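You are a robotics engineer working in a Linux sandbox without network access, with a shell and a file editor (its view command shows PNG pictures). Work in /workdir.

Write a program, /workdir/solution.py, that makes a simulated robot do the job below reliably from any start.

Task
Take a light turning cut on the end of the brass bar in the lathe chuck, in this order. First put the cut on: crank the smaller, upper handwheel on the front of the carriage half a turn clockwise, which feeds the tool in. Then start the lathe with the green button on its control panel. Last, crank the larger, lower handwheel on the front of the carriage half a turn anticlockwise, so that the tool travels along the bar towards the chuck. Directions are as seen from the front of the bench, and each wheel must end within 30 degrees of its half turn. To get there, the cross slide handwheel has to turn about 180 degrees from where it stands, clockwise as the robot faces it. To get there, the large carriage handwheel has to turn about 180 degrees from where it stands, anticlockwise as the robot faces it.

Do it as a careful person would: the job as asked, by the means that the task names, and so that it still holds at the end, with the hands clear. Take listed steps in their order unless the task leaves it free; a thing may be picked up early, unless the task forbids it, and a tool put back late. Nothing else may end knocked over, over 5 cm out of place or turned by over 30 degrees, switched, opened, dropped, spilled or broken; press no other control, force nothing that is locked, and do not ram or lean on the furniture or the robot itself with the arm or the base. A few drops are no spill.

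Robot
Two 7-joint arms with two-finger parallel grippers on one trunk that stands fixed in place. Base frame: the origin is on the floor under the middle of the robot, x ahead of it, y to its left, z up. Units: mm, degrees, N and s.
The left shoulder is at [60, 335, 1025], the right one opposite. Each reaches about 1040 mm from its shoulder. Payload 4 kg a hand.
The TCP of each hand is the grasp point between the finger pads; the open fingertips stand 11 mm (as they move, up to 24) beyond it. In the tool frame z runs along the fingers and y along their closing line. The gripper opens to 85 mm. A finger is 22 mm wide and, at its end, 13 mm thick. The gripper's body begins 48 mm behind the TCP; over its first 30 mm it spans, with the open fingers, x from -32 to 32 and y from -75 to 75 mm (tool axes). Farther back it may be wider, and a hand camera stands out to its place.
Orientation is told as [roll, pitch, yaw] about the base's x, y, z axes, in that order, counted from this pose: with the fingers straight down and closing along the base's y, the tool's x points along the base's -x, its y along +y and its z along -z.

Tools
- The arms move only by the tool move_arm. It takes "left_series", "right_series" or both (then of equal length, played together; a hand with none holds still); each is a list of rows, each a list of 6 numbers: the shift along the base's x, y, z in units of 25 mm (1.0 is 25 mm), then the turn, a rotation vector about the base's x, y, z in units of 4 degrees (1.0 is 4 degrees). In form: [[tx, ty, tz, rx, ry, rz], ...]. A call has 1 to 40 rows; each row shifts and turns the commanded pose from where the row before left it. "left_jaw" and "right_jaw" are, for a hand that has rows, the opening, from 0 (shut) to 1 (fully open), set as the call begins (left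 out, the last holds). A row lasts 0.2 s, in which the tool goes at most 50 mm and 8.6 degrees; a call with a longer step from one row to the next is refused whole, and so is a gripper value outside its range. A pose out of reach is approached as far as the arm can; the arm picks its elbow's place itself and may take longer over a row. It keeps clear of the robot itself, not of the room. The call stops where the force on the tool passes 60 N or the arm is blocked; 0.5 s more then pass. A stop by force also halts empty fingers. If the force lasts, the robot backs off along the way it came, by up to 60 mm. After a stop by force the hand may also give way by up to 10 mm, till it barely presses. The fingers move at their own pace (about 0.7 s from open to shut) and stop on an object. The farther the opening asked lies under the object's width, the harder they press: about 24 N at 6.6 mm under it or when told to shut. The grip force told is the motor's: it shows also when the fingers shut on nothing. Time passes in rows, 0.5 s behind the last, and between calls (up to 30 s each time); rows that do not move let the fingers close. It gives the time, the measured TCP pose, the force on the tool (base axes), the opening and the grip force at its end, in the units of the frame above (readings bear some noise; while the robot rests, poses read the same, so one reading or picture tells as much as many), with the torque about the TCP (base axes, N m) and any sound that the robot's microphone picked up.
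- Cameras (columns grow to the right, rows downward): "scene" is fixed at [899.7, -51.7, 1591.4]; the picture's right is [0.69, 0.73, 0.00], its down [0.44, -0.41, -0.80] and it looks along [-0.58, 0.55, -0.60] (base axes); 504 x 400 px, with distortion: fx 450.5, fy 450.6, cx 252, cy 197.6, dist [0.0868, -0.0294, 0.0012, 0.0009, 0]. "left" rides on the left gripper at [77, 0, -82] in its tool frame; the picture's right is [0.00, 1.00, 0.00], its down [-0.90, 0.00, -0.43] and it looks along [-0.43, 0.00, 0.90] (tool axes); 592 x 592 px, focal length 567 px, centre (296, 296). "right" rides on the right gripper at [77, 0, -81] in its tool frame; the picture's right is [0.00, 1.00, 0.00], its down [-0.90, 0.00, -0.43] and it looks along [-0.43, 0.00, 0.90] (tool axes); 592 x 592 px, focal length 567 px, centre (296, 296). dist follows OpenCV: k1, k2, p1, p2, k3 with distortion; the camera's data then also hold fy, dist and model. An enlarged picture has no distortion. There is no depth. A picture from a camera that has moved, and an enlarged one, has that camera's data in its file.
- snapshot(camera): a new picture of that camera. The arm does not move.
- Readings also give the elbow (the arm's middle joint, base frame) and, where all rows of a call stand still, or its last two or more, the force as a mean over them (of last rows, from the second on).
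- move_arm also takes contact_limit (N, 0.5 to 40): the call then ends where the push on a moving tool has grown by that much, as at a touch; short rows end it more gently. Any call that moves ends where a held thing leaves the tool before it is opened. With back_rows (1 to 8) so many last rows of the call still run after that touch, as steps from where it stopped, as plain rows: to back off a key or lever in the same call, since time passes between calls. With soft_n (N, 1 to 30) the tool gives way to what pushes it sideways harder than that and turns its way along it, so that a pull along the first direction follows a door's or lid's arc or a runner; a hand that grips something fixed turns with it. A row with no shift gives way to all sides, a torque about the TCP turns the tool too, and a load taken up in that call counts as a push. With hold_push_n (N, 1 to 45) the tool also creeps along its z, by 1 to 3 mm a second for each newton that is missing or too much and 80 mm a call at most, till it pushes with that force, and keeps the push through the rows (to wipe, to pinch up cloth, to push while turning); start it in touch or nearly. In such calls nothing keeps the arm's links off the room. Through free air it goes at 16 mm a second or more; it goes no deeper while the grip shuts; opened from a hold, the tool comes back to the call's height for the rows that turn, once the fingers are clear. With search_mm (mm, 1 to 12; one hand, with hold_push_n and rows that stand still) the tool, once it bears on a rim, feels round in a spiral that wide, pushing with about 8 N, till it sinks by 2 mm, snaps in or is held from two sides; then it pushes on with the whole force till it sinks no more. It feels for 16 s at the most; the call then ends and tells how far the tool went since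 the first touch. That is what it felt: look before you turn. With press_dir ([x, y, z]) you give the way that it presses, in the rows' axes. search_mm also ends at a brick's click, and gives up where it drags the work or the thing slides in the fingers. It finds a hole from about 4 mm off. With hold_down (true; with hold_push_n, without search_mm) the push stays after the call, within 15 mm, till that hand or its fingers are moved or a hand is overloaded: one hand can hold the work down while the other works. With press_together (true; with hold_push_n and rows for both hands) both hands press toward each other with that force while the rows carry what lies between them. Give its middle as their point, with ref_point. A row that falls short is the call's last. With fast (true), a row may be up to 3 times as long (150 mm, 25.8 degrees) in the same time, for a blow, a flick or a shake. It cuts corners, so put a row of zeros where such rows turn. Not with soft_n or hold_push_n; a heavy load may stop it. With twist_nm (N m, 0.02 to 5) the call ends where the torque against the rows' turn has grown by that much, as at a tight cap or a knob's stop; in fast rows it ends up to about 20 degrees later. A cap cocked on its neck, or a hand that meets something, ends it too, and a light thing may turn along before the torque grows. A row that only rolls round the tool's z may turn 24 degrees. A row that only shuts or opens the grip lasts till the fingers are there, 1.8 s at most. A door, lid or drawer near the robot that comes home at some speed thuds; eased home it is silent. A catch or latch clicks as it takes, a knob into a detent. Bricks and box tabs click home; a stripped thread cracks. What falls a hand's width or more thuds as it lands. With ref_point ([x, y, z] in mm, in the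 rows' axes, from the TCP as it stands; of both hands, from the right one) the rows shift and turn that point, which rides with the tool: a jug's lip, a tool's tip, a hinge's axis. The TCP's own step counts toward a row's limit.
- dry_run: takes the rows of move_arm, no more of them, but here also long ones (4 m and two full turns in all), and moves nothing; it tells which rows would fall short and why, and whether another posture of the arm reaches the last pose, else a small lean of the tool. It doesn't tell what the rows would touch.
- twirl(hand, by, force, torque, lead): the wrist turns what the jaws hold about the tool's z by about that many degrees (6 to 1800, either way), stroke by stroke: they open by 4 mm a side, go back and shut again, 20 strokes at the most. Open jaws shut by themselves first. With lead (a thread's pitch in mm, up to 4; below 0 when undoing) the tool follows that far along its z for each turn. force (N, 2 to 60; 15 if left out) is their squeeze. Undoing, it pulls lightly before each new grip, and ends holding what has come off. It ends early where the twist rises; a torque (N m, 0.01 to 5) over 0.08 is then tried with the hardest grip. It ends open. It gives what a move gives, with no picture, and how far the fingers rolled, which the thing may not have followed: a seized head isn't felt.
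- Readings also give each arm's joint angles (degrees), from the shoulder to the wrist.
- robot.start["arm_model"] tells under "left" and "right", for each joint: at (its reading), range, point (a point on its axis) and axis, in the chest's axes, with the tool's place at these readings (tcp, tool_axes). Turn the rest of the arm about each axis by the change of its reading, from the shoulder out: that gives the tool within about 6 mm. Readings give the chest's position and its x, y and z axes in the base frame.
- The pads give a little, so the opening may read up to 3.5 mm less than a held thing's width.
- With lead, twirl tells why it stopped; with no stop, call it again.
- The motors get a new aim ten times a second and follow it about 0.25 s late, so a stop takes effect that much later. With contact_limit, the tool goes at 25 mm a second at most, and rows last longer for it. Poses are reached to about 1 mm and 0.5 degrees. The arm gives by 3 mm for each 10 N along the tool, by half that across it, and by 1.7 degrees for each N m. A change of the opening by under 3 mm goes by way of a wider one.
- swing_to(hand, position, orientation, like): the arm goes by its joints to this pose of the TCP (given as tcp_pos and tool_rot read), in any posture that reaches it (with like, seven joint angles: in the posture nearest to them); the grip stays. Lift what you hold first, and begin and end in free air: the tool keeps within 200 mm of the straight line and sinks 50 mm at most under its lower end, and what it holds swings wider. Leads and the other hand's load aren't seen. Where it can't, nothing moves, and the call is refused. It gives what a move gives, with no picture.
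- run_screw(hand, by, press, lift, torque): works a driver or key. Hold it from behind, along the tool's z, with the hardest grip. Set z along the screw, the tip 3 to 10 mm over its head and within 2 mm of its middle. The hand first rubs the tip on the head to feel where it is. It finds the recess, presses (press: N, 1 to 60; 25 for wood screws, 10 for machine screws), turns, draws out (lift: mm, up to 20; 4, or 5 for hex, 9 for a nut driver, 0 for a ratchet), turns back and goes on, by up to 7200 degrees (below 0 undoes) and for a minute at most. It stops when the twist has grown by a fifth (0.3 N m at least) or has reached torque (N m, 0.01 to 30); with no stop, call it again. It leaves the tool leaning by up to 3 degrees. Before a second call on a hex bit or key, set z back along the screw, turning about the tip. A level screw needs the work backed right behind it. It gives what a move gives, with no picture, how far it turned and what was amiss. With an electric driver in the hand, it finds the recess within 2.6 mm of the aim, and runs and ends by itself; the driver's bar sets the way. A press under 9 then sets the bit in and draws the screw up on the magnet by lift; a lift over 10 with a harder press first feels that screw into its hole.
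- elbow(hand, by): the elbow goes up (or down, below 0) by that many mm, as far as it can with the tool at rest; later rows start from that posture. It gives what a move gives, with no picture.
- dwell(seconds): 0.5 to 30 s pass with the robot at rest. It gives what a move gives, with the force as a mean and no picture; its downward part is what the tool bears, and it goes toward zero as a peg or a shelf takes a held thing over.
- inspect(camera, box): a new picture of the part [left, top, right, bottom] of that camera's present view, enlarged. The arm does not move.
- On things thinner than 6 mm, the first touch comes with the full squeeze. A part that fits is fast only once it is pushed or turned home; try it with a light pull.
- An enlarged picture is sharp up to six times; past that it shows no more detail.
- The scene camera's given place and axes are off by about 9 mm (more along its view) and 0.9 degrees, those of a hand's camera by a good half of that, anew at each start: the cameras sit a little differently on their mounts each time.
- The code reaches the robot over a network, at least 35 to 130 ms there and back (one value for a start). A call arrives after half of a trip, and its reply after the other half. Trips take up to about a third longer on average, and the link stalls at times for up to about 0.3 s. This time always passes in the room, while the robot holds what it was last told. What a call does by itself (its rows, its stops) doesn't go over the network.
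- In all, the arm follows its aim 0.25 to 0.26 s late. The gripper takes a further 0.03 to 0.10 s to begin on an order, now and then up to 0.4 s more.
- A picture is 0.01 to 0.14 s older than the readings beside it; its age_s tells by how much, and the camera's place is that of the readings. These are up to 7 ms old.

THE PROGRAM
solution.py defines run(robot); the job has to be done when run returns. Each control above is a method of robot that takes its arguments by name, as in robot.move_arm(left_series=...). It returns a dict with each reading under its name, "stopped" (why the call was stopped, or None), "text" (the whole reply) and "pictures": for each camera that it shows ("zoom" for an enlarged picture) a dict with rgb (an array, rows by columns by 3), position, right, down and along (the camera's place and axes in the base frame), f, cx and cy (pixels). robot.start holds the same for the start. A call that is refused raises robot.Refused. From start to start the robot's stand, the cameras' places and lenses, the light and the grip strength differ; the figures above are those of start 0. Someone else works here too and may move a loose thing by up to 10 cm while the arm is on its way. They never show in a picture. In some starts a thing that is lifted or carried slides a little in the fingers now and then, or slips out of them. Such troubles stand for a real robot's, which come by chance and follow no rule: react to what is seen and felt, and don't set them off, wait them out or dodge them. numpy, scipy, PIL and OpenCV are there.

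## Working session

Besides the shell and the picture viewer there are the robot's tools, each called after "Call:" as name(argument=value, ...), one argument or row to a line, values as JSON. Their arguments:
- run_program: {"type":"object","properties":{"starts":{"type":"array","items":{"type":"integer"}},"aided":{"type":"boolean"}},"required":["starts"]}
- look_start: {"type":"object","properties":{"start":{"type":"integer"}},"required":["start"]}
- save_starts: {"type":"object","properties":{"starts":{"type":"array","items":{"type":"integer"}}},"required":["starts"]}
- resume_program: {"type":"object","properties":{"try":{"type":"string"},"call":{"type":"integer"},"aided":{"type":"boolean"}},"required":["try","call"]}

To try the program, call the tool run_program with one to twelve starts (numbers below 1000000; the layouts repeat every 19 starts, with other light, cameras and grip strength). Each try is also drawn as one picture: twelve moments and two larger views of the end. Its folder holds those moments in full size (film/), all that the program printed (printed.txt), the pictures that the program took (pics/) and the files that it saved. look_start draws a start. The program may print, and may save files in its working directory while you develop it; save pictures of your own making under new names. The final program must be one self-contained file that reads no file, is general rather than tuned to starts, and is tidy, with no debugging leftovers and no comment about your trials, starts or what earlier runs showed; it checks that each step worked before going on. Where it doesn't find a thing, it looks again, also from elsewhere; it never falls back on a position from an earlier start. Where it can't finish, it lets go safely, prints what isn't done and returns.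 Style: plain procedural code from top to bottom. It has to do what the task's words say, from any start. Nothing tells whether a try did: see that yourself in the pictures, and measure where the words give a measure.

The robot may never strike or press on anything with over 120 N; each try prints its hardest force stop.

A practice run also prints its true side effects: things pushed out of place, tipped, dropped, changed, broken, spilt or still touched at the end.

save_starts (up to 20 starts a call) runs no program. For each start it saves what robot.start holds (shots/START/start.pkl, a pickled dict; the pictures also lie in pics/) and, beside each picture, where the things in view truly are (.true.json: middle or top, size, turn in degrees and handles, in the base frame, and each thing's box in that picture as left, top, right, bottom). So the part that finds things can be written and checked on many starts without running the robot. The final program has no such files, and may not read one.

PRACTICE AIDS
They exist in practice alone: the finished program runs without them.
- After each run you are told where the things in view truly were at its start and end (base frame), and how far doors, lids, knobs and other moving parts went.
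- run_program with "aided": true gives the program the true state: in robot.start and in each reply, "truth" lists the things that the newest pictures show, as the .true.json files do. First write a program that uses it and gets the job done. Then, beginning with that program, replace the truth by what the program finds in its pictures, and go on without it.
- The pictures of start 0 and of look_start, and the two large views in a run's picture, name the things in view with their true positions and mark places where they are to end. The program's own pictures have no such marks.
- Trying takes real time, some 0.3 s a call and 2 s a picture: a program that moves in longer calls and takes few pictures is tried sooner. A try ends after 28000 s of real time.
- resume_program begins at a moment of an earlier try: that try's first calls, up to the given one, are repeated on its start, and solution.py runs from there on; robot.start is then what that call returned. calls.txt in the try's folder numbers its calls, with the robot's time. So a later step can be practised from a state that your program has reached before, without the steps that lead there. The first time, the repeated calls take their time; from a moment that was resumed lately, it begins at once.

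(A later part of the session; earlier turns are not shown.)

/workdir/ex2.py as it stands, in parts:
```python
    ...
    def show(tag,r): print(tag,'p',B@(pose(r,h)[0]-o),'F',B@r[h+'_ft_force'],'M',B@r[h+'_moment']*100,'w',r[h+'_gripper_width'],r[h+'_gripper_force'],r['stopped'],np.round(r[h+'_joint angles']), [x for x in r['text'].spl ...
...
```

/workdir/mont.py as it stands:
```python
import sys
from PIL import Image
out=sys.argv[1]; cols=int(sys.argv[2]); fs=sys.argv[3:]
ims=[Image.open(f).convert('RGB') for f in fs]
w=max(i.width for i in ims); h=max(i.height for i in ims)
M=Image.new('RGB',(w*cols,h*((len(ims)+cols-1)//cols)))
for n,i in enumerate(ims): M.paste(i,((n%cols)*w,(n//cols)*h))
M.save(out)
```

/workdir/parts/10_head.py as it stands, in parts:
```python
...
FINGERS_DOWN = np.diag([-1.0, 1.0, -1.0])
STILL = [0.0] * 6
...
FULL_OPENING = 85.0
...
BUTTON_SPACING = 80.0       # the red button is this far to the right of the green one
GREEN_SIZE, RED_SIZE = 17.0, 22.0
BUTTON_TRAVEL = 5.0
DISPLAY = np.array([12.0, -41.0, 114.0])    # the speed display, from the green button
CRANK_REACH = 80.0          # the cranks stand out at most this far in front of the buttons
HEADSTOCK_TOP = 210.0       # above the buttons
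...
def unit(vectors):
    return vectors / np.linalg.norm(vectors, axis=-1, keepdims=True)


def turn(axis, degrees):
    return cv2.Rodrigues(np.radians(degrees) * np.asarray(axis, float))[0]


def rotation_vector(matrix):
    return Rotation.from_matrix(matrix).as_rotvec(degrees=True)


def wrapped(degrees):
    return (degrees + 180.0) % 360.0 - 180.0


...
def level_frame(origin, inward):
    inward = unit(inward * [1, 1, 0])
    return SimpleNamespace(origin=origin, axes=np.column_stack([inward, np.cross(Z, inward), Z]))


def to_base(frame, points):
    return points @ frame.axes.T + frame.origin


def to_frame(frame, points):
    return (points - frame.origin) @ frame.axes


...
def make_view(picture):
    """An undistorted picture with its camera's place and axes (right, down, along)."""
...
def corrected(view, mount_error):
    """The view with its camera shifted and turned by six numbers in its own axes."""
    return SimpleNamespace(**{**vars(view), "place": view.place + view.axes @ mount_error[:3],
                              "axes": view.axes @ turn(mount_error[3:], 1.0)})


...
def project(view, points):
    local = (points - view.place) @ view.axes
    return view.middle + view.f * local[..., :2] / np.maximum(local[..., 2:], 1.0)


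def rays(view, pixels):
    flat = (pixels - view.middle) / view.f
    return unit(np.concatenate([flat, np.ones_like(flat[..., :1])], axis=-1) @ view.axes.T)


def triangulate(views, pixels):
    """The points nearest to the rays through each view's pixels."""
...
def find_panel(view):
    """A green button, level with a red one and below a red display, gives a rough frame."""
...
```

```bash
cd /workdir; cat > parts/30_arm.py <<'E'
# ---------------------------------------------------------------- moving an arm

def measured_pose(reading, hand):
    turned = Rotation.from_euler("xyz", reading[hand + "_tool_rot"], degrees=True)
    return np.array(reading[hand + "_tcp_pos"], float), turned.as_matrix() @ FINGERS_DOWN


def make_arm(robot, hand):
    """An arm's model, its last reading and its commanded pose (place, axes)."""
    start = robot.start
    place, axes = measured_pose(start, hand)
    camera = make_view(start["pictures"][hand])
    return SimpleNamespace(
        robot=robot, hand=hand, reading=start, place=place, axes=axes, home=place,
        model={key: np.array(value) for key, value in start["arm_model"][hand].items()},
        chest=SimpleNamespace(origin=np.array(start["chest position"]),
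                              axes=np.array(start["chest axes"]).T),
        camera_place=axes.T @ (camera.place - place), camera_axes=axes.T @ camera.axes,
        mount_error=np.zeros(6))


def reading(arm, name):
    return np.array(arm.reading[f"{arm.hand}_{name}"], float)


def forward(arm, joints):
    """The TCP, the tool's axes and the joints' places at these joint angles."""
    model = arm.model
    rotation, shift, places = arm.chest.axes, arm.chest.origin, []
    for axis, point, angle in zip(model["axis"], model["point"], joints - model["at"]):
        places.append(rotation @ point + shift)
        rotation = rotation @ turn(axis, angle)
        shift = places[-1] - rotation @ point
    return rotation @ model["tcp"] + shift, rotation @ model["tool_axes"].T, np.array(places)


def strain(arm, joints):
    """For each joint, how near it is to its ends; and how low the elbow hangs."""
    low, high = arm.model["range"].T
    room = np.minimum(joints - low, high - joints) / [20, 20, 20, 6, 30, 12, 30]
    return np.append(np.exp(-room), (450 + arm.chest.origin[2] - forward(arm, joints)[2][3, 2]) / 700)


def posture_for(arm, place, axes, seed):
    """Easy joint angles near the seed that reach the pose, or None."""
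    def misfit(joints):
        tcp, tool, _ = forward(arm, joints)
        return np.concatenate([tcp - place, 200 * (tool - axes).ravel(), 5 * strain(arm, joints)])

    low, high = arm.model["range"].T
    fit = least_squares(misfit, np.clip(wrapped(seed), low + 3, high - 3),
                        bounds=(low + 2, high - 2), max_nfev=40, ftol=1e-4)
    return fit.x if np.linalg.norm(fit.fun[:12]) < 1.0 else None


def swing_is_clear(arm, joints, lathe):
    """Whether the arm keeps off the lathe and the bench on its way to these joint angles."""
    corners = np.array([[0, 55, 20], [0, -55, 20], [0, 75, -60], [0, -75, -60],
                        [100, 45, -82], [100, -45, -82]])
    for angles in np.linspace(reading(arm, "joint angles"), joints, 25)[1:]:
        tcp, tool, places = forward(arm, angles)
        points = np.vstack([corners @ tool.T + tcp, places[3:] - 50 * Z])
        if lathe is None:
            if points[:, 2].min() < arm.home[2] - 70:
                return False
            continue
        inward, _, height = to_frame(lathe, points).T
        if height.min() < 20 or ((inward > -CRANK_REACH - 15) & (height < HEADSTOCK_TOP + 40)).any():
            return False
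    return True


def swing(arm, poses, lathe):
    """Go by the joints to the easiest of these base-frame poses; gives its index, or None."""
    now = reading(arm, "joint angles")
    seeds = [now, np.append(now[:6], -now[6]), now * [1, 1, 1, 1, 1, -1, 1] + [0, 0, 0, 0, 180, 0, 180],
             np.append(now[:4], [0, -45, 0])]
    options = []
    for (index, pose), seed in product(enumerate(poses), seeds):
        joints = posture_for(arm, *pose, seed)
        if joints is not None:
            cost = np.sum(strain(arm, joints) ** 2) + np.linalg.norm(joints - now) / 600
            options.append((cost, index, joints))
    for _, index, joints in sorted(options, key=lambda option: option[0]):
        if not swing_is_clear(arm, joints, lathe):
            continue
        place, axes = poses[index]
        angles = Rotation.from_matrix(axes @ FINGERS_DOWN).as_euler("xyz", degrees=True)
        try:
            arm.reading = arm.robot.swing_to(hand=arm.hand, position=place.tolist(),
                                             orientation=angles.tolist(), like=joints.tolist())
        except arm.robot.Refused as e:
            print("REFUSED", e) #DEV
            continue
        print("swing", round(arm.reading["clock"]), index, joints.round(), reading(arm, "joint angles").round(), round(_, 2)) #DEV
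        if arm.reading["stopped"]:
            arm.place, arm.axes = measured_pose(arm.reading, arm.hand)
            raise RuntimeError("the arm was stopped on its way: " + arm.reading["stopped"])
        arm.place, arm.axes = place, axes
        return index
    return None


def follow(arm, poses, step=30.0, opening=None, settle=1, **limits):
    """Move the tool straight from pose to pose; gives why it was stopped, or None."""
    rows = []
    for place, axes in poses:
        shift, spin = place - arm.place, rotation_vector(axes @ arm.axes.T)
        count = int(max(np.linalg.norm(shift) / step, np.linalg.norm(spin) / 7)) + 1
        rows += [(np.append(shift / 25, spin / 4) / count).tolist()] * count
        arm.place, arm.axes = place, axes
    rows += [STILL] * settle
    if opening is not None:
        limits[arm.hand + "_jaw"] = opening / FULL_OPENING
    for first in range(0, len(rows), 40):
        arm.reading = arm.robot.move_arm(**{arm.hand + "_series": rows[first:first + 40]}, **limits)
        if arm.reading["stopped"]:
            arm.place, arm.axes = measured_pose(arm.reading, arm.hand)
            return arm.reading["stopped"]
    return None


def set_opening(arm, opening):
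    follow(arm, [], opening=opening, settle=3)


def pose_in(frame, place, axes):
    return to_base(frame, place), frame.axes @ axes


def take_view(arm):
    return make_view(arm.robot.snapshot(camera=arm.hand)["pictures"][arm.hand])


def camera_poses(arm, frame, target, heading, pitch, distance):
    """Tool poses that aim the hand camera at the target, in a choice of rolls."""
    upright = turn(Z, heading) @ turn(Y, pitch) @ np.column_stack([-Y, -Z, X])
    poses = []
    for roll in range(0, 360, 45):
        camera = upright @ turn(Z, roll)
        tool = camera @ arm.camera_axes.T
        poses.append(pose_in(frame, target - distance * camera[:, 2] - tool @ arm.camera_place, tool))
    return poses


def look(arm, lathe, target, viewpoints):
    """Views of the target from those (heading, pitch, distance) that can be reached."""
    views = []
    for viewpoint in viewpoints:
        if swing(arm, camera_poses(arm, lathe, target, *viewpoint), lathe) is not None:
            follow(arm, [], settle=2)
            views.append(take_view(arm))
        else: print("UNREACHABLE", viewpoint) #DEV
    return views

E
cat > ex3.py <<'E'
import pickle,time
def run(robot):
    np.set_printoptions(precision=1,suppress=True,linewidth=200)
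    T={t['name']:t for t in robot.start['truth']}
    g=T['green start button']
    true=level_frame(np.array(g['handles'][0]),np.array(g['axis']))
    b=find_panel(make_view(robot.start['pictures']['scene']))
    lathe=b.frame if b else true
    arm,idle=make_arm(robot,'left'),make_arm(robot,'right')
    follow(idle,[(np.array([300,-420,idle.place[2]]),idle.axes)])
    t=time.time()
    P=look(arm,lathe,np.array([10,-40,50.]),[(0,30,370)])
    lathe=find_panel(P[0]).frame; print(to_frame(true,lathe.origin))
    P+=look(arm,lathe,np.array([10,-40,50.]),[(-25,20,290),(0,45,290),(28,20,290),(0,10,260)])
    W=look(arm,lathe,np.array([-30,-345,30.]),[(0,25,330),(-25,25,240),(0,45,240),(25,25,240),(0,10,240)])
    print(time.time()-t)
    pickle.dump(dict(P=[vars(v) for v in P],W=[vars(v) for v in W],T=T),open('data.pkl','wb'))
E
cat parts/10_head.py parts/30_arm.py ex3.py > solution.py
```

```text
(no output)
```

Call:
run_program(
  starts=[0,1,2],
  aided=true,
)

```text
start 0: the program ran to its end; ended at 112 s after 22 calls; force stops 0; side effects: none; picture: runs/007_start0/film.png
truly, at the start (base frame, mm): cross slide handwheel middle [591.0, 515.0, 998.0], turned to 0.0 degrees (shut 0.0, open 360.0); green start button middle [371.0, 793.0, 932.0], slid to -0.0 (shut 0.0, open 5.0); large carriage handwheel middle [605.0, 550.0, 920.0], turned to 90.0 degrees (shut 0.0, open 360.0); stepped brass bar middle [627.0, 731.0, 1052.0], turned 45.0 degrees; tool post lever middle [638.0, 596.0, 1101.0], turned to 0.0 degrees (shut 0.0, open 90.0); swarf-covered tool holder middle [634.0, 653.0, 1073.0], turned -45.0 degrees; top slide middle [668.0, 600.0, 1038.0], slid to -0.0 (shut -8.0, open 30.0); direction switch middle [429.0, 734.0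, 985.0], turned to 45.0 degrees (shut -45.0, open 45.0); feed lever middle [669.0, 490.0, 930.0], turned to 0.0 degrees (shut 0.0, open 50.0); cross slide middle [683.0, 605.0, 1004.0], slid to 0.0 (shut -20.0, open 12.0); chuck jaw middle [610.0, 717.0, 1046.0], slid to 0.0 (shut -1.0, open 9.0); small top slide handwheel middle [746.0, 521.0, 1033.0], turned to 0.0 degrees (shut 0.0, open 360.0); red stop button middle [427.0, 736.0, 932.0], slid to -0.0 (shut 0.0, open 5.0); chuck jaw middle [629.0, 736.0, 1074.0], slid to -0.0 (shut -1.0, open 9.0); lathe chuck middle [599.0, 758.0, 1052.0], turned to -0.0 degrees (shut 0.0, open 360.0); speed dial middle [375.0, 788.0, 987.0], turned to 40.0 degrees (shut -120.0, open 120.0)
truly, at the end (base frame, mm): cross slide handwheel middle [591.0, 515.0, 998.0], turned to 0.0 degrees (shut 0.0, open 360.0); green start button middle [371.0, 793.0, 932.0], slid to -0.0 (shut 0.0, open 5.0); large carriage handwheel middle [605.0, 550.0, 920.0], turned to 90.0 degrees (shut 0.0, open 360.0); stepped brass bar middle [627.0, 731.0, 1052.0], turned 45.0 degrees; feed lever middle [669.0, 490.0, 930.0], turned to 0.0 degrees (shut 0.0, open 50.0); tool post lever middle [638.0, 596.0, 1101.0], turned to 0.0 degrees (shut 0.0, open 90.0); top slide middle [668.0, 600.0, 1038.0], slid to -0.0 (shut -8.0, open 30.0); small top slide handwheel middle [746.0, 521.0, 1033.0], turned to 0.0 degrees (shut 0.0, open 360.0); cross slide middle [683.0, 605.0, 1004.0], slid to 0.0 (shut -20.0, open 12.0); swarf-covered tool holder middle [634.0, 653.0, 1073.0], turned -45.0 degrees; lathe carriage middle [710.0, 617.0, 967.0], slid to 5.0 (shut -24.0, open 130.0); chuck jaw middle [610.0, 717.0, 1046.0], slid to 0.0 (shut -1.0, open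 9.0); tailstock quill middle [839.0, 519.0, 1052.0], slid to 0.0 (shut 0.0, open 36.0); direction switch middle [429.0, 734.0, 985.0], turned to 45.0 degrees (shut -45.0, open 45.0); red stop button middle [427.0, 736.0, 932.0], slid to -0.0 (shut 0.0, open 5.0); chuck jaw middle [629.0, 736.0, 1074.0], slid to -0.0 (shut -1.0, open 9.0)
truly, parts that move: cross slide handwheel turns from 0 (shut) to 360 (open) degrees: 0 at the start, 0 to 0 on the way, 0 at the end; green start button slides from 0 (shut) to 5 (open) mm: -0 at the start, -0 to -0 on the way, -0 at the end; large carriage handwheel turns from 0 (shut) to 360 (open) degrees: 90 at the start, 90 to 90 on the way, 90 at the end; tool post lever turns from 0 (shut) to 90 (open) degrees: 0 at the start, 0 to 0 on the way, 0 at the end; top slide slides from -8 (shut) to 30 (open) mm: -0 at the start, -0 to -0 on the way, -0 at the end; direction switch turns from -45 (shut) to 45 (open) degrees: 45 at the start, 45 to 45 on the way, 45 at the end; feed lever turns from 0 (shut) to 50 (open) degrees: 0 at the start, 0 to 0 on the way, 0 at the end; cross slide slides from -20 (shut) to 12 (open) mm: 0 at the start, 0 to 0 on the way, 0 at the end
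swing 17 5 [-108.  -38.  -36.  115.  -26.   54. -113.] [-108.  -38.  -36.  114.  -25.   54. -113.] 0.31
[ 4.5 -6.8  0.2]
swing 29 4 [-73.   4.  20. 114. -53.  60. -79.] [-74.   4.  19. 114. -53.  60. -79.] 0.15
UNREACHABLE (0, 45, 290)
swing 53 3 [-58. -15. -13. 139.  37.   3.  82.] [-56. -15. -12. 139.  43.   4.  76.] 0.48
UNREACHABLE (0, 10, 260)
swing 70 3 [-18. -17. -14. 134.  32.  18.  77.] [-19. -17. -15. 133.  30.  18.  79.] 0.1
swing 88 6 [-16.  26. -48. 138. -80. -81. -50.] [-16.  26. -49. 138. -80. -82. -50.] 0.45
swing 100 7 [  13.   26.  -15.  114. -103.  -77.    9.] [  12.   26.  -16.  114. -103.  -78.    9.] 0.16
swing 111 1 [ 36.  41.   6. 132. -84. -79.  47.] [ 37.  41.   7. 132. -84. -78.  47.] 0.15
UNREACHABLE (0, 10, 240)
122.71602296829224

start 1: the program ran to its end; ended at 132 s after 28 calls; force stops 0; side effects: none; picture: runs/007_start1/film.png
truly, at the start (base frame, mm): cross slide handwheel middle [832.0, -104.0, 998.0], turned to 0.0 degrees (shut 0.0, open 360.0); green start button middle [874.0, 248.0, 932.0], slid to -0.0 (shut 0.0, open 5.0); large carriage handwheel middle [866.0, -89.0, 920.0], turned to 90.0 degrees (shut 0.0, open 360.0); stepped brass bar middle [1010.0, 23.0, 1052.0], turned 0.0 degrees
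truly, at the end (base frame, mm): cross slide handwheel middle [832.0, -104.0, 998.0], turned to 0.0 degrees (shut 0.0, open 360.0); green start button middle [874.0, 248.0, 932.0], slid to -0.0 (shut 0.0, open 5.0); large carriage handwheel middle [866.0, -89.0, 920.0], turned to 90.0 degrees (shut 0.0, open 360.0); stepped brass bar middle [1010.0, 23.0, 1052.0], turned 0.0 degrees; feed lever middle [869.0, -176.0, 930.0], turned to 0.0 degrees (shut 0.0, open 50.0); tool post lever middle [923.0, -80.0, 1101.0], turned to 0.0 degrees (shut 0.0, open 90.0); top slide middle [947.0, -98.0, 1038.0], slid to -0.0 (shut -8.0, open 30.0); swarf-covered tool holder middle [960.0, -37.0, 1073.0], turned -90.0 degrees; cross slide middle [960.0, -106.0, 1004.0], slid to 0.0 (shut -20.0, open 12.0); small top slide handwheel middle [946.0, -210.0, 1033.0], turned to 0.0 degrees (shut 0.0, open 360.0); lathe carriage middle [989.0, -116.0, 967.0], slid to 5.0 (shut -24.0, open 130.0); direction switch middle [872.0, 165.0, 985.0], turned to 45.0 degrees (shut -45.0, open 45.0); chuck jaw middle [988.0, 25.0, 1046.0], slid to 0.0 (shut -1.0, open 9.0); red stop button middle [873.0, 168.0, 932.0], slid to -0.0 (shut 0.0, open 5.0); chuck jaw middle [1015.0, 25.0, 1074.0], slid to -0.0 (shut -1.0, open 9.0); lathe chuck middle [1009.0, 62.0, 1052.0], turned to -0.0 degrees (shut 0.0, open 360.0)
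truly, parts that move: cross slide handwheel turns from 0 (shut) to 360 (open) degrees: 0 at the start, 0 to 0 on the way, 0 at the end; green start button slides from 0 (shut) to 5 (open) mm: -0 at the start, -0 to -0 on the way, -0 at the end; large carriage handwheel turns from 0 (shut) to 360 (open) degrees: 90 at the start, 90 to 90 on the way, 90 at the end; speed dial turns from -120 (shut) to 120 (open) degrees: 40 at the start, 40 to 40 on the way, 40 at the end; direction switch turns from -45 (shut) to 45 (open) degrees: 45 at the start, 45 to 45 on the way, 45 at the end; red stop button slides from 0 (shut) to 5 (open) mm: -0 at the start, -0 to -0 on the way, -0 at the end; red isolator switch turns from 0 (shut) to 90 (open) degrees: 90 at the start, 90 to 90 on the way, 90 at the end; belt door turns from 0 (shut) to 88 (open) degrees: 0 at the start, 0 to 0 on the way, 0 at the end
swing 15 3 [-42.  26. -64.  84.  18.  40. 127.] [-42.  26. -64.  84.  17.  40. 128.] 0.25
[ 6.3 -2.9  0.6]
swing 33 6 [ -9.  31. -30. 118. -30. -46. -49.] [ -9.  31. -30. 118. -30. -45. -49.] 0.37
swing 45 0 [ 16.  24.  -1. 111. -33. -28.  25.] [ 17.  24.  -0. 110. -34. -28.  25.] 0.15
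swing 57 2 [ 43.  31.  25. 114. -30. -33.  88.] [ 44.  31.  26. 114. -30. -32.  88.] 0.14
swing 74 4 [ 54.  36.  62. 101.  91. -20.  64.] [ 52.  35.  58. 101.  91. -17.  65.] 0.25
swing 88 2 [ 59.  29.  30. 110.   6. -23.  59.] [ 60.  29.  31. 110.   7. -22.  58.] 0.17
swing 102 7 [ 47.  50.   2.  98. -44. -58. -20.] [ 46.  50.   2.  98. -44. -59. -20.] 0.24
swing 113 1 [ 48.  37.  18.  91. -34. -12.  51.] [ 49.  38.  19.  91. -32. -12.  50.] 0.18
UNREACHABLE (25, 25, 240)
swing 131 3 [ 60.  41.  37.  94.  13. -11.  90.] [ 59.  41.  36.  94.  12. -11.  92.] 0.15
133.19108295440674

start 2: the program ran to its end; ended at 84 s after 19 calls; force stops 0; side effects: none; picture: runs/007_start2/film.png
truly, at the start (base frame, mm): cross slide handwheel middle [732.0, -104.0, 998.0], turned to 0.0 degrees (shut 0.0, open 360.0); green start button middle [774.0, 248.0, 932.0], slid to -0.0 (shut 0.0, open 5.0); large carriage handwheel middle [766.0, -89.0, 920.0], turned to 90.0 degrees (shut 0.0, open 360.0); stepped brass bar middle [910.0, 23.0, 1052.0], turned 0.0 degrees
truly, at the end (base frame, mm): cross slide handwheel middle [732.0, -104.0, 998.0], turned to 0.0 degrees (shut 0.0, open 360.0); green start button middle [774.0, 248.0, 932.0], slid to -0.0 (shut 0.0, open 5.0); large carriage handwheel middle [766.0, -89.0, 920.0], turned to 90.0 degrees (shut 0.0, open 360.0); stepped brass bar middle [910.0, 23.0, 1052.0], turned 0.0 degrees; tool post lever middle [823.0, -80.0, 1101.0], turned to 0.0 degrees (shut 0.0, open 90.0); swarf-covered tool holder middle [860.0, -37.0, 1073.0], turned -90.0 degrees; top slide middle [847.0, -98.0, 1038.0], slid to -0.0 (shut -8.0, open 30.0); feed lever middle [769.0, -176.0, 930.0], turned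 to 0.0 degrees (shut 0.0, open 50.0); cross slide middle [860.0, -106.0, 1004.0], slid to 0.0 (shut -20.0, open 12.0); direction switch middle [772.0, 165.0, 985.0], turned to 45.0 degrees (shut -45.0, open 45.0); chuck jaw middle [888.0, 25.0, 1046.0], slid to 0.0 (shut -1.0, open 9.0); red stop button middle [773.0, 168.0, 932.0], slid to -0.0 (shut 0.0, open 5.0); lathe carriage middle [889.0, -116.0, 967.0], slid to 5.0 (shut -24.0, open 130.0); small top slide handwheel middle [846.0, -209.0, 1033.0], turned to 0.0 degrees (shut 0.0, open 360.0); chuck jaw middle [915.0, 25.0, 1074.0], slid to -0.0 (shut -1.0, open 9.0); lathe chuck middle [909.0, 62.0, 1052.0], turned to -0.0 degrees (shut 0.0, open 360.0)
truly, parts that move: cross slide handwheel turns from 0 (shut) to 360 (open) degrees: 0 at the start, 0 to 0 on the way, 0 at the end; green start button slides from 0 (shut) to 5 (open) mm: -0 at the start, -0 to -0 on the way, -0 at the end; large carriage handwheel turns from 0 (shut) to 360 (open) degrees: 90 at the start, 90 to 90 on the way, 90 at the end; speed dial turns from -120 (shut) to 120 (open) degrees: 40 at the start, 40 to 40 on the way, 40 at the end; direction switch turns from -45 (shut) to 45 (open) degrees: 45 at the start, 45 to 45 on the way, 45 at the end; red isolator switch turns from 0 (shut) to 90 (open) degrees: 90 at the start, 90 to 90 on the way, 90 at the end; red stop button slides from 0 (shut) to 5 (open) mm: -0 at the start, -0 to -0 on the way, -0 at the end; belt door turns from 0 (shut) to 88 (open) degrees: 0 at the start, 0 to 0 on the way, 0 at the end
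swing 15 3 [ 88. -25.  64. 113.  29.  36. 111.] [ 88. -26.  64. 112.  29.  36. 111.] 0.24
[ 5.5  0.8 -6.1]
swing 27 5 [135. -17. 117. 120. 100.  20. 140.] [137. -16. 120. 120. 100.  19. 139.] 0.3
swing 41 0 [145. -34. 103. 129. -50. -62.  56.] [146. -33. 104. 129. -49. -62.  55.] 0.4
swing 51 2 [162. -47. 106. 131. -48. -85. 134.] [163. -44. 108. 131. -48. -83. 132.] 0.54
swing 70 4 [ 144.  -35.  103.  119.  -72.  -51. -103.] [ 144.  -36.  102.  119.  -72.  -52. -102.] 0.48
UNREACHABLE (0, 25, 330)
swing 83 3 [ 159.  -52.  100.   93. -106.  -34.  -87.] [ 159.  -53.   99.   93. -104.  -35.  -88.] 0.38
UNREACHABLE (0, 45, 240)
UNREACHABLE (25, 25, 240)
UNREACHABLE (0, 10, 240)
94.40757369995117
```

```bash
cd /workdir; python3 mont.py pics/a.png 5 $(ls runs/007_start0/pics/*left.png | tail -n +2) $(ls runs/007_start1/pics/*left.png | tail -n +2|head -8); python3 -c "
from PIL import Image
i=Image.open('pics/a.png'); i.resize((i.width*2//3,i.height*2//3),Image.LANCZOS).save('pics/a.png')"
```

```text
(no output)
```

View /workdir/pics/a.png

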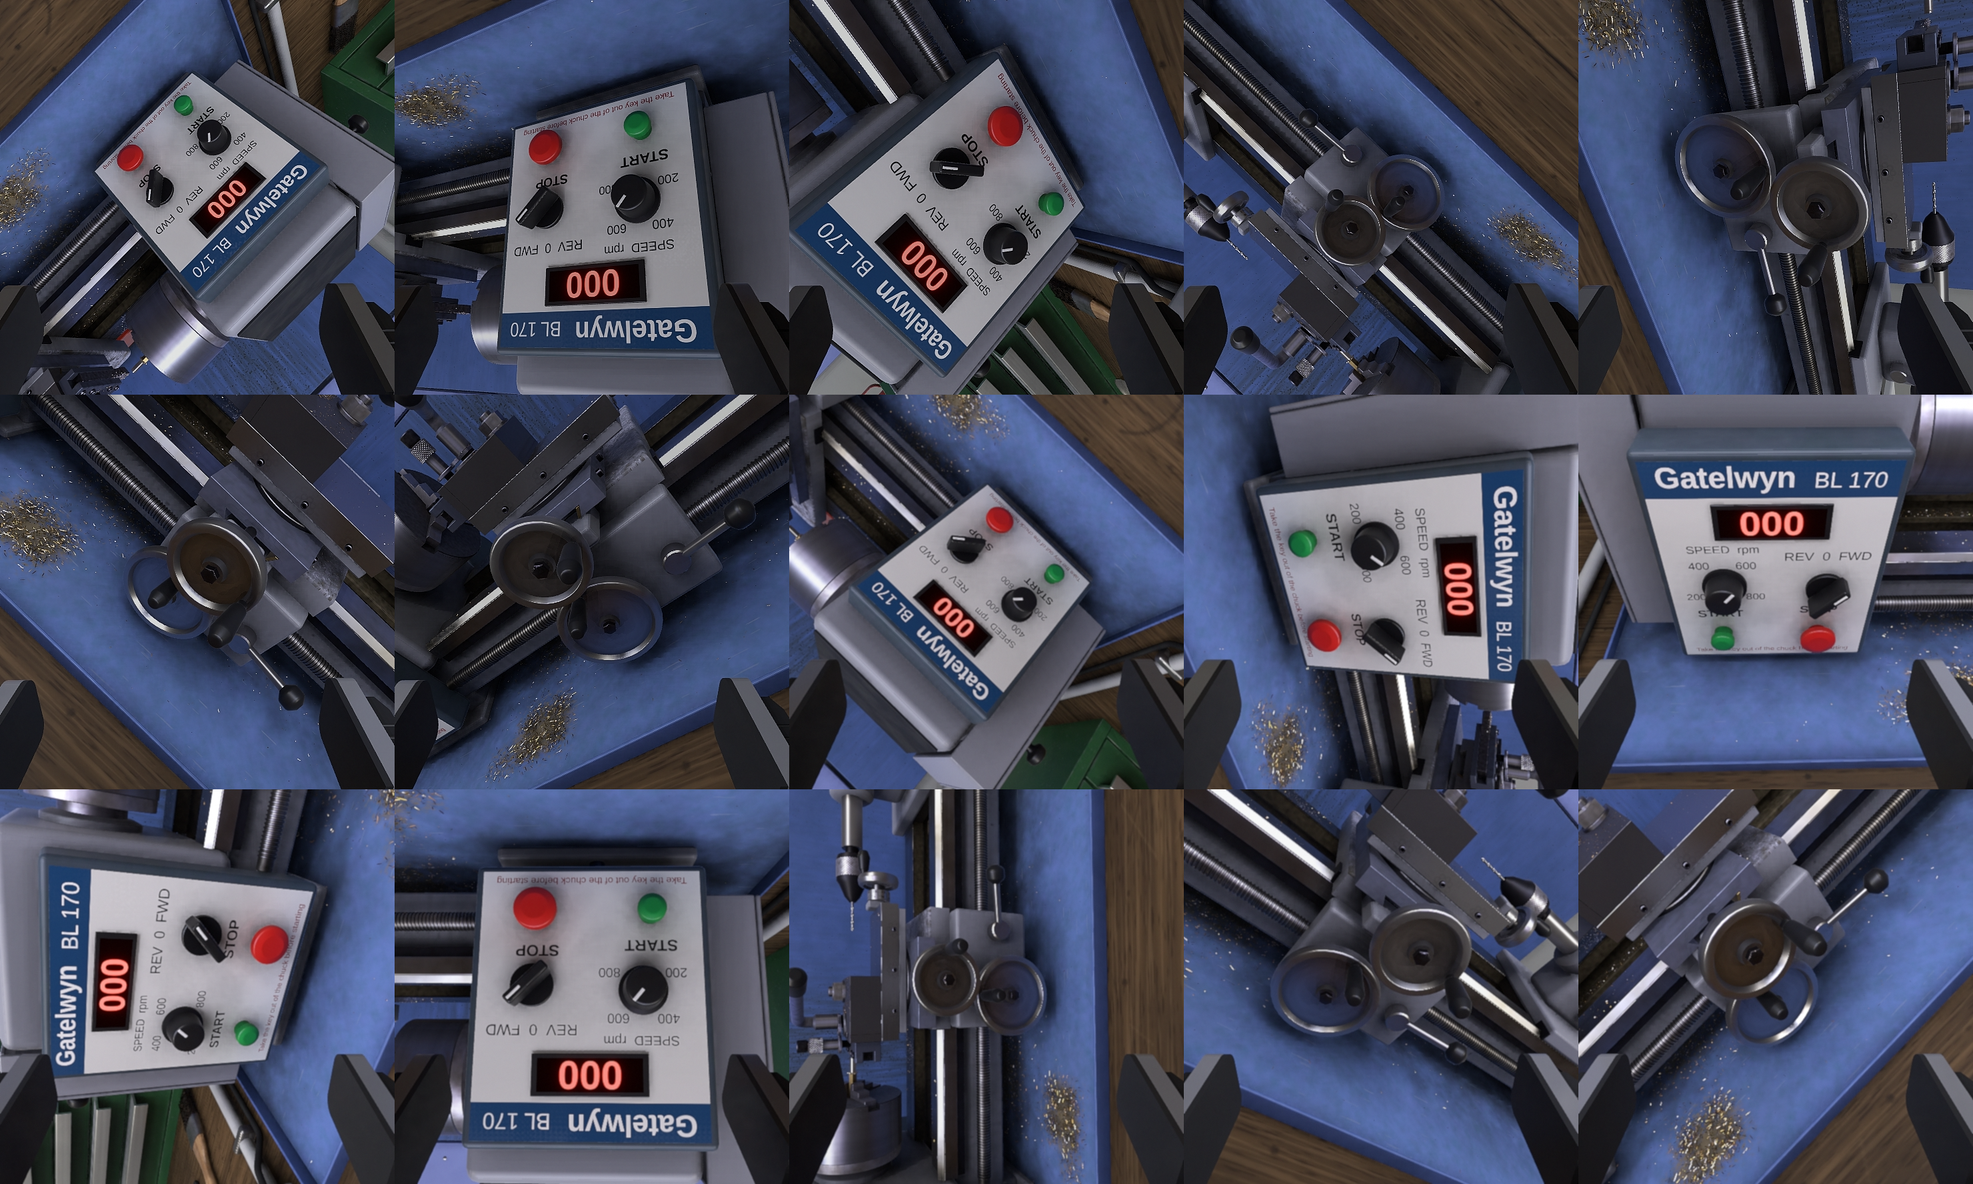

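```bash
cd /workdir; python3 - <<'E'
s=open('parts/30_arm.py').read()
a=s.index('def strain('); b=s.index('def follow(')
new='''def postures_for(arm, place, axes):
    """Joint angles that about reach the pose with the elbow up, each with its awkwardness."""
    _, upright_tool, upright = forward(arm, np.zeros(7))
    shoulder = upright[1]
    upper, fore = np.linalg.norm(upright[[3, 5]] - upright[[1, 3]], axis=1)
    wrist = place - np.linalg.norm(arm.model["tcp"] - arm.model["point"][5]) * axes[:, 2]
    span = np.linalg.norm(wrist - shoulder)
    if not upper - fore < span < upper + fore:
        return []
    line = (wrist - shoulder) / span
    along = (upper ** 2 - fore ** 2 + span ** 2) / (2 * span)
    rise = unit(Z - line[2] * line) * np.sqrt(upper ** 2 - along ** 2)
    sense = np.sign(arm.model["axis"][0, 2]) * np.array([1, 0, 1, 0, 1, 0, 1]) * [1, 0, -1, 0, -1, 0, -1]
    sense[1::2] = 1
    low, high = arm.model["range"].T
    postures = []
    for swivel in range(-45, 46, 15):
        elbow = shoulder + along * line + turn(line, swivel) @ rise
        out, on = unit(elbow - shoulder), unit(wrist - elbow)
        hinge = unit(np.cross(out, on))
        upper_axes = np.column_stack([np.cross(hinge, out), hinge, out])
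        fore_axes = np.column_stack([np.cross(hinge, on), hinge, on])
        bend = np.degrees(np.arccos(out @ on))
        for first, last in product(ball_joint(upper_axes), ball_joint(fore_axes.T @ axes @ upright_tool.T)):
            joints = sense * np.concatenate([first, [bend], last])
            room = np.minimum(joints - low, high - joints) / [20, 20, 20, 4, 30, 10, 30]
            if room.min() > 0.5:
                postures.append((joints, np.exp(-room).sum() + (swivel / 120) ** 2 + (joints[2] / 250) ** 2))
    return postures


def ball_joint(rotation):
    """Both sets of turns about z, y and z that make up the rotation."""
    first = np.degrees(np.arctan2(rotation[1, 2], rotation[0, 2]))
    second = np.degrees(np.arccos(np.clip(rotation[2, 2], -1, 1)))
    third = np.degrees(np.arctan2(rotation[2, 1], -rotation[2, 0]))
    return np.array([first, second, third]), wrapped(np.array([first + 180, -second, third + 180]))


def swing_is_clear(arm, joints, lathe):
    """Whether the arm keeps off the lathe and the bench on its way to these joint angles."""
    corners = np.array([[0, 55, 20], [0, -55, 20], [0, 75, -60], [0, -75, -60],
                        [100, 45, -82], [100, -45, -82]])
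    for angles in np.linspace(reading(arm, "joint angles"), joints, 25)[1:]:
        tcp, tool, places = forward(arm, angles)
        points = np.vstack([corners @ tool.T + tcp, places[3:] - 50 * Z])
        if lathe is None:
            if points[:, 2].min() < arm.home[2] - 70:
                return False
            continue
        inward, left, height = to_frame(lathe, points).T
        front = np.where(left > -2 * BUTTON_SPACING, -50, -CRANK_REACH - 15)
        if height.min() < 0 or ((inward > front) & (height < HEADSTOCK_TOP + 40)).any():
            return False
    return True


def swing(arm, poses, lathe):
    """Go by the joints to the easiest of these base-frame poses; gives its index, or None."""
    now = reading(arm, "joint angles")
    options = [(awkwardness + np.linalg.norm(joints - now) / 400, index, joints)
               for index, pose in enumerate(poses) for joints, awkwardness in postures_for(arm, *pose)]
    for _, index, joints in sorted(options, key=lambda option: option[0]):
        if not swing_is_clear(arm, joints, lathe):
            continue
        place, axes = poses[index]
        angles = Rotation.from_matrix(axes @ FINGERS_DOWN).as_euler("xyz", degrees=True)
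        try:
            arm.reading = arm.robot.swing_to(hand=arm.hand, position=place.tolist(),
                                             orientation=angles.tolist(), like=joints.tolist())
        except arm.robot.Refused as e:
            print("REFUSED", e) #DEV
            continue
        print("swing", round(arm.reading["clock"]), index, joints.round(), reading(arm, "joint angles").round(), round(_, 2)) #DEV
        if arm.reading["stopped"]:
            arm.place, arm.axes = measured_pose(arm.reading, arm.hand)
            raise RuntimeError("the arm was stopped on its way: " + arm.reading["stopped"])
        arm.place, arm.axes = place, axes
        return index
    return None


'''
open('parts/30_arm.py','w').write(s[:a]+new+s[b:])
E
cat > t_ik.py <<'E'
import pickle,time
exec(open('parts/10_head.py').read()); exec(open('parts/30_arm.py').read())
np.set_printoptions(precision=2,suppress=True,linewidth=200)
for st in (0,1):
  rb=SimpleNamespace(start=pickle.load(open(f'shots/{st}/start.pkl','rb')))
  for h in ('left','right'):
    arm=make_arm(rb,h); m=arm.model
    R=np.eye(3); ax=[]
    for a,d in zip(m['axis'],-m['at']): ax.append(R@a); R=R@turn(a,d)
    print(h,np.array(ax).round(1).tolist()); print(forward(arm,np.zeros(7)))
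E
python3 t_ik.py | head -32
```

```text
left [[0.0, 0.0, -1.0], [0.0, 1.0, 0.0], [-0.0, -0.0, 1.0], [0.0, 1.0, -0.0], [-0.0, -0.0, 1.0], [0.0, 1.0, 0.0], [-0.0, -0.0, 1.0]]
(array([  59.79,  328.59, 2069.44]), array([[-1.,  0., -0.],
       [-0., -1., -0.],
       [-0., -0.,  1.]]), array([[  59.77,  329.92,  896.4 ],
       [  59.8 ,  335.34, 1024.8 ],
       [  59.74,  341.68, 1235.2 ],
       [  59.72,  335.35, 1445.52],
       [  59.72,  328.9 , 1654.02],
       [  59.69,  328.71, 1759.94],
       [  59.72,  328.61, 1927.34]]))
right [[0.0, 0.0, 1.0], [-0.0, 1.0, 0.0], [0.0, -0.0, -1.0], [0.0, 1.0, 0.0], [0.0, 0.0, -1.0], [0.0, 1.0, 0.0], [0.0, -0.0, -1.0]]
(array([  59.89, -328.65, 2069.41]), array([[-1.,  0., -0.],
       [-0., -1.,  0.],
       [-0.,  0.,  1.]]), array([[  60.03, -330.08,  896.4 ],
       [  60.01, -335.42, 1024.8 ],
       [  60.03, -341.81, 1235.25],
       [  60.02, -335.45, 1445.59],
       [  60.03, -329.09, 1654.03],
       [  60.02, -328.95, 1759.91],
       [  59.92, -328.74, 1927.31]]))
left [[0.0, 0.0, -1.0], [0.0, 1.0, 0.0], [-0.0, 0.0, 1.0], [0.0, 1.0, 0.0], [-0.0, -0.0, 1.0], [0.0, 1.0, 0.0], [0.0, 0.0, 1.0]]
(array([  60.02,  328.74, 2069.55]), array([[-1., -0.,  0.],
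       [ 0., -1.,  0.],
       [ 0.,  0.,  1.]]), array([[  59.97,  330.09,  896.5 ],
       [  59.95,  335.47, 1024.9 ],
       [  59.98,  341.86, 1235.24],
       [  59.96,  335.43, 1445.66],
       [  59.95,  329.08, 1654.04],
       [  59.98,  328.88, 1760.05],
       [  60.03,  328.75, 1927.45]]))
right [[0.0, 0.0, 1.0], [0.0, 1.0, 0.0], [0.0, 0.0, -1.0], [-0.0, 1.0, -0.0], [-0.0, -0.0, -1.0], [-0.0, 1.0, -0.0], [0.0, -0.0, -1.0]]
(array([  59.9 , -328.42, 2069.56]), array([[-1.,  0., -0.],
```

```bash
cd /workdir; python3 - <<'E'
s=open('parts/30_arm.py').read()
s=s.replace('''    """The TCP, the tool's axes and the joints' places at these joint angles."""
    model = arm.model
    rotation, shift, places = arm.chest.axes, arm.chest.origin, []
''','''    """The TCP, the tool's axes and the joints' places and directions at these joint angles."""
    model = arm.model
    rotation, shift, places, directions = arm.chest.axes, arm.chest.origin, [], []
''').replace('''        places.append(rotation @ point + shift)
''','''        places.append(rotation @ point + shift)
        directions.append(rotation @ axis)
''').replace('''    return rotation @ model["tcp"] + shift, rotation @ model["tool_axes"].T, np.array(places)
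''','''    return (rotation @ model["tcp"] + shift, rotation @ model["tool_axes"].T,
            np.array(places), np.array(directions))
''').replace("_, upright_tool, upright = forward","_, upright_tool, upright, directions = forward").replace('''    sense = np.sign(arm.model["axis"][0, 2]) * np.array([1, 0, 1, 0, 1, 0, 1]) * [1, 0, -1, 0, -1, 0, -1]
    sense[1::2] = 1
''','''    sense = np.sign(directions @ (Y + Z))
''').replace("tcp, tool, places = forward","tcp, tool, places, _ = forward")
open('parts/30_arm.py','w').write(s)
E
cat > parts/15_cal.py <<'E'
def matched_features(views):
    """For each pair of views, the pixels of the features that both show."""
    sift = cv2.SIFT_create(contrastThreshold=0.02, enable_precise_upscale=True)
    found = [sift.detectAndCompute(cv2.cvtColor(view.rgb, cv2.COLOR_RGB2GRAY), None) for view in views]
    pairs = []
    for i, j in combinations(range(len(views)), 2):
        if min(len(found[i][0]), len(found[j][0])) < 2:
            continue
        pixels = np.array([[found[i][0][best.queryIdx].pt, found[j][0][best.trainIdx].pt]
                           for best, second in cv2.BFMatcher().knnMatch(found[i][1], found[j][1], k=2)
                           if best.distance < 0.8 * second.distance]).reshape(-1, 2, 2)
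        moved = np.linalg.norm(pixels[:, 0] - pixels[:, 1], axis=1) > 3     # not the fingers
        pairs.append((i, j, np.unique(pixels[moved], axis=0)))
    return pairs


def ray_gaps(first, second, pixels):
    """By how many pixels the rays of matched features miss each other."""
    a, b = rays(first, pixels[:, 0]), rays(second, pixels[:, 1])
    base = second.place - first.place
    slope = np.hypot(np.linalg.norm(np.cross(base, a), axis=1), np.linalg.norm(np.cross(base, b), axis=1))
    return first.f * (np.cross(a, b) @ base) / slope


def calibrate(views):
    """The camera's mount error that makes the views agree, and the points they agree on."""
    pairs = matched_features(views)

    def gaps(error):
        fixed = [corrected(view, error) for view in views]
        return np.concatenate([ray_gaps(fixed[i], fixed[j], pixels) for i, j, pixels in pairs]
                              + [0.1 * error / [4, 4, 4, 0.5, 0.5, 0.5]])

    error = np.zeros(6)
    for tolerance in (8.0, 2.0, 0.6, 0.3):
        error = least_squares(gaps, error, loss="cauchy", f_scale=tolerance, x_scale="jac").x
    fixed = [corrected(view, error) for view in views]
    points = [np.empty((0, 3))]
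    for i, j, pixels in pairs:
        good = pixels[np.abs(ray_gaps(fixed[i], fixed[j], pixels)) < 0.7]
        points.append(triangulate([fixed[i], fixed[j]], [good[:, 0], good[:, 1]]))
    return error, np.vstack(points)


def survey_panel(views, rough):
    """The camera's mount error and the lathe's frame, or None if the views do not settle them."""
    if len(views) < 3:
        return None
    error, points = calibrate(views)
    inward, left, height = to_frame(rough, points).T
    near = (np.abs(inward - DISPLAY[0]) < 30) & (np.abs(left - DISPLAY[1]) < 75) & (np.abs(height - 70) < 90)
    seen = [(view, find_panel(view)) for view in (corrected(view, error) for view in views)]
    seen = [(view, panel.green) for view, panel in seen if panel is not None]
    if near.sum() < 60 or len(seen) < 3:
        return None
    plane = np.array([np.median(inward[near]), 0.0])
    for tolerance in (3.0, 0.5):
        fit = least_squares(lambda p: p[0] + p[1] * left[near] - inward[near], plane,
                            loss="cauchy", f_scale=tolerance)
        plane = fit.x
    normal = rough.axes @ unit(X - plane[1] * Y)
    button = triangulate(*zip(*seen))
    spread = max(np.linalg.norm(project(view, button) - pixel) for view, pixel in seen)
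    print("panel", error, near.sum(), np.sum(np.abs(fit.fun) < 1), round(spread, 1), "proud %.1f" % (plane[0] + to_frame(rough, button) @ (plane[1] * Y - X))) #DEV
    if np.sum(np.abs(fit.fun) < 1.0) < 50 or spread > 6:
        return None
    return error, level_frame(button - BUTTON_BODY * normal, normal)


E
sed -i 's/^BUTTON_TRAVEL = 5.0/BUTTON_TRAVEL = 5.0\nBUTTON_BODY = 4.0           # from the face of a button to the middle of what is seen of it/' parts/10_head.py
cat > t_cal.py <<'E'
import pickle,time,sys
exec(open('parts/10_head.py').read()); exec(open('parts/15_cal.py').read())
np.set_printoptions(precision=2,suppress=True,linewidth=200)
for f in sys.argv[1:]:
    D=pickle.load(open(f,'rb')); P=[SimpleNamespace(**v) for v in D['P']]
    g=D['T']['green start button']; true=level_frame(np.array(g['handles'][0]),np.array(g['axis']))
    t=time.time(); e,l=survey_panel(P,find_panel(P[0]).frame)
    print(f,len(P),to_frame(true,l.origin),'yaw %.2f'%rotation_vector(true.axes.T@l.axes)[2],'%.1fs'%(time.time()-t))
E
python3 t_cal.py runs/007*/data.pkl
```

```text
panel [ 4.45 -3.73  5.22  0.02  0.1   0.28] 193 170 0.5 proud 8.3
runs/007_start0/data.pkl 3 [ 3.26 -0.51  0.84] yaw 0.23 1.3s
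panel [ 1.16  1.08  0.74 -0.03  0.15  0.12] 1255 1086 0.5 proud 8.1
runs/007_start1/data.pkl 5 [ 2.56 -0.3  -0.32] yaw -0.10 2.0s
panel [-5.04  2.48 -1.59 -0.09  0.   -0.14] 1196 1031 0.9 proud 7.7
runs/007_start2/data.pkl 5 [ 3.63 -0.49 -0.7 ] yaw 0.09 2.2s
```

```bash
cd /workdir; sed -i 's/^BUTTON_BODY = 4.0 /BUTTON_BODY = 7.0 /; s/DISPLAY = np.array(\[12.0/DISPLAY = np.array([15.0/' parts/10_head.py
cat > ex3.py <<'E'
import pickle,time
def run(robot):
    np.set_printoptions(precision=1,suppress=True,linewidth=200)
    T={t['name']:t for t in robot.start['truth']}
    g=T['green start button']
    true=level_frame(np.array(g['handles'][0]),np.array(g['axis']))
    b=find_panel(make_view(robot.start['pictures']['scene']))
    lathe=b.frame if b else true
    arm,idle=make_arm(robot,'left'),make_arm(robot,'right')
    follow(idle,[(np.array([300,-420,idle.place[2]]),idle.axes)])
    P=look(arm,lathe,np.array([10,-40,50.]),[(0,30,370)])
    lathe=find_panel(P[0]).frame
    P+=look(arm,lathe,np.array([10,-40,50.]),[(-25,20,290),(0,42,290),(28,20,290),(5,15,250)])
    e,lathe=survey_panel(P,lathe)
    print('ERR',to_frame(true,lathe.origin),'yaw %.2f'%rotation_vector(true.axes.T@lathe.axes)[2])
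    W=look(arm,lathe,np.array([-25,-345,30.]),[(0,25,340),(-28,25,260),(-10,45,260),(15,45,260),(28,22,260),(0,15,240)])
    pickle.dump(dict(P=[vars(v) for v in P],W=[vars(v) for v in W],T=T),open('data.pkl','wb'))
E
cat parts/10_head.py parts/15_cal.py parts/30_arm.py ex3.py > solution.py
```

```text
(no output)
```

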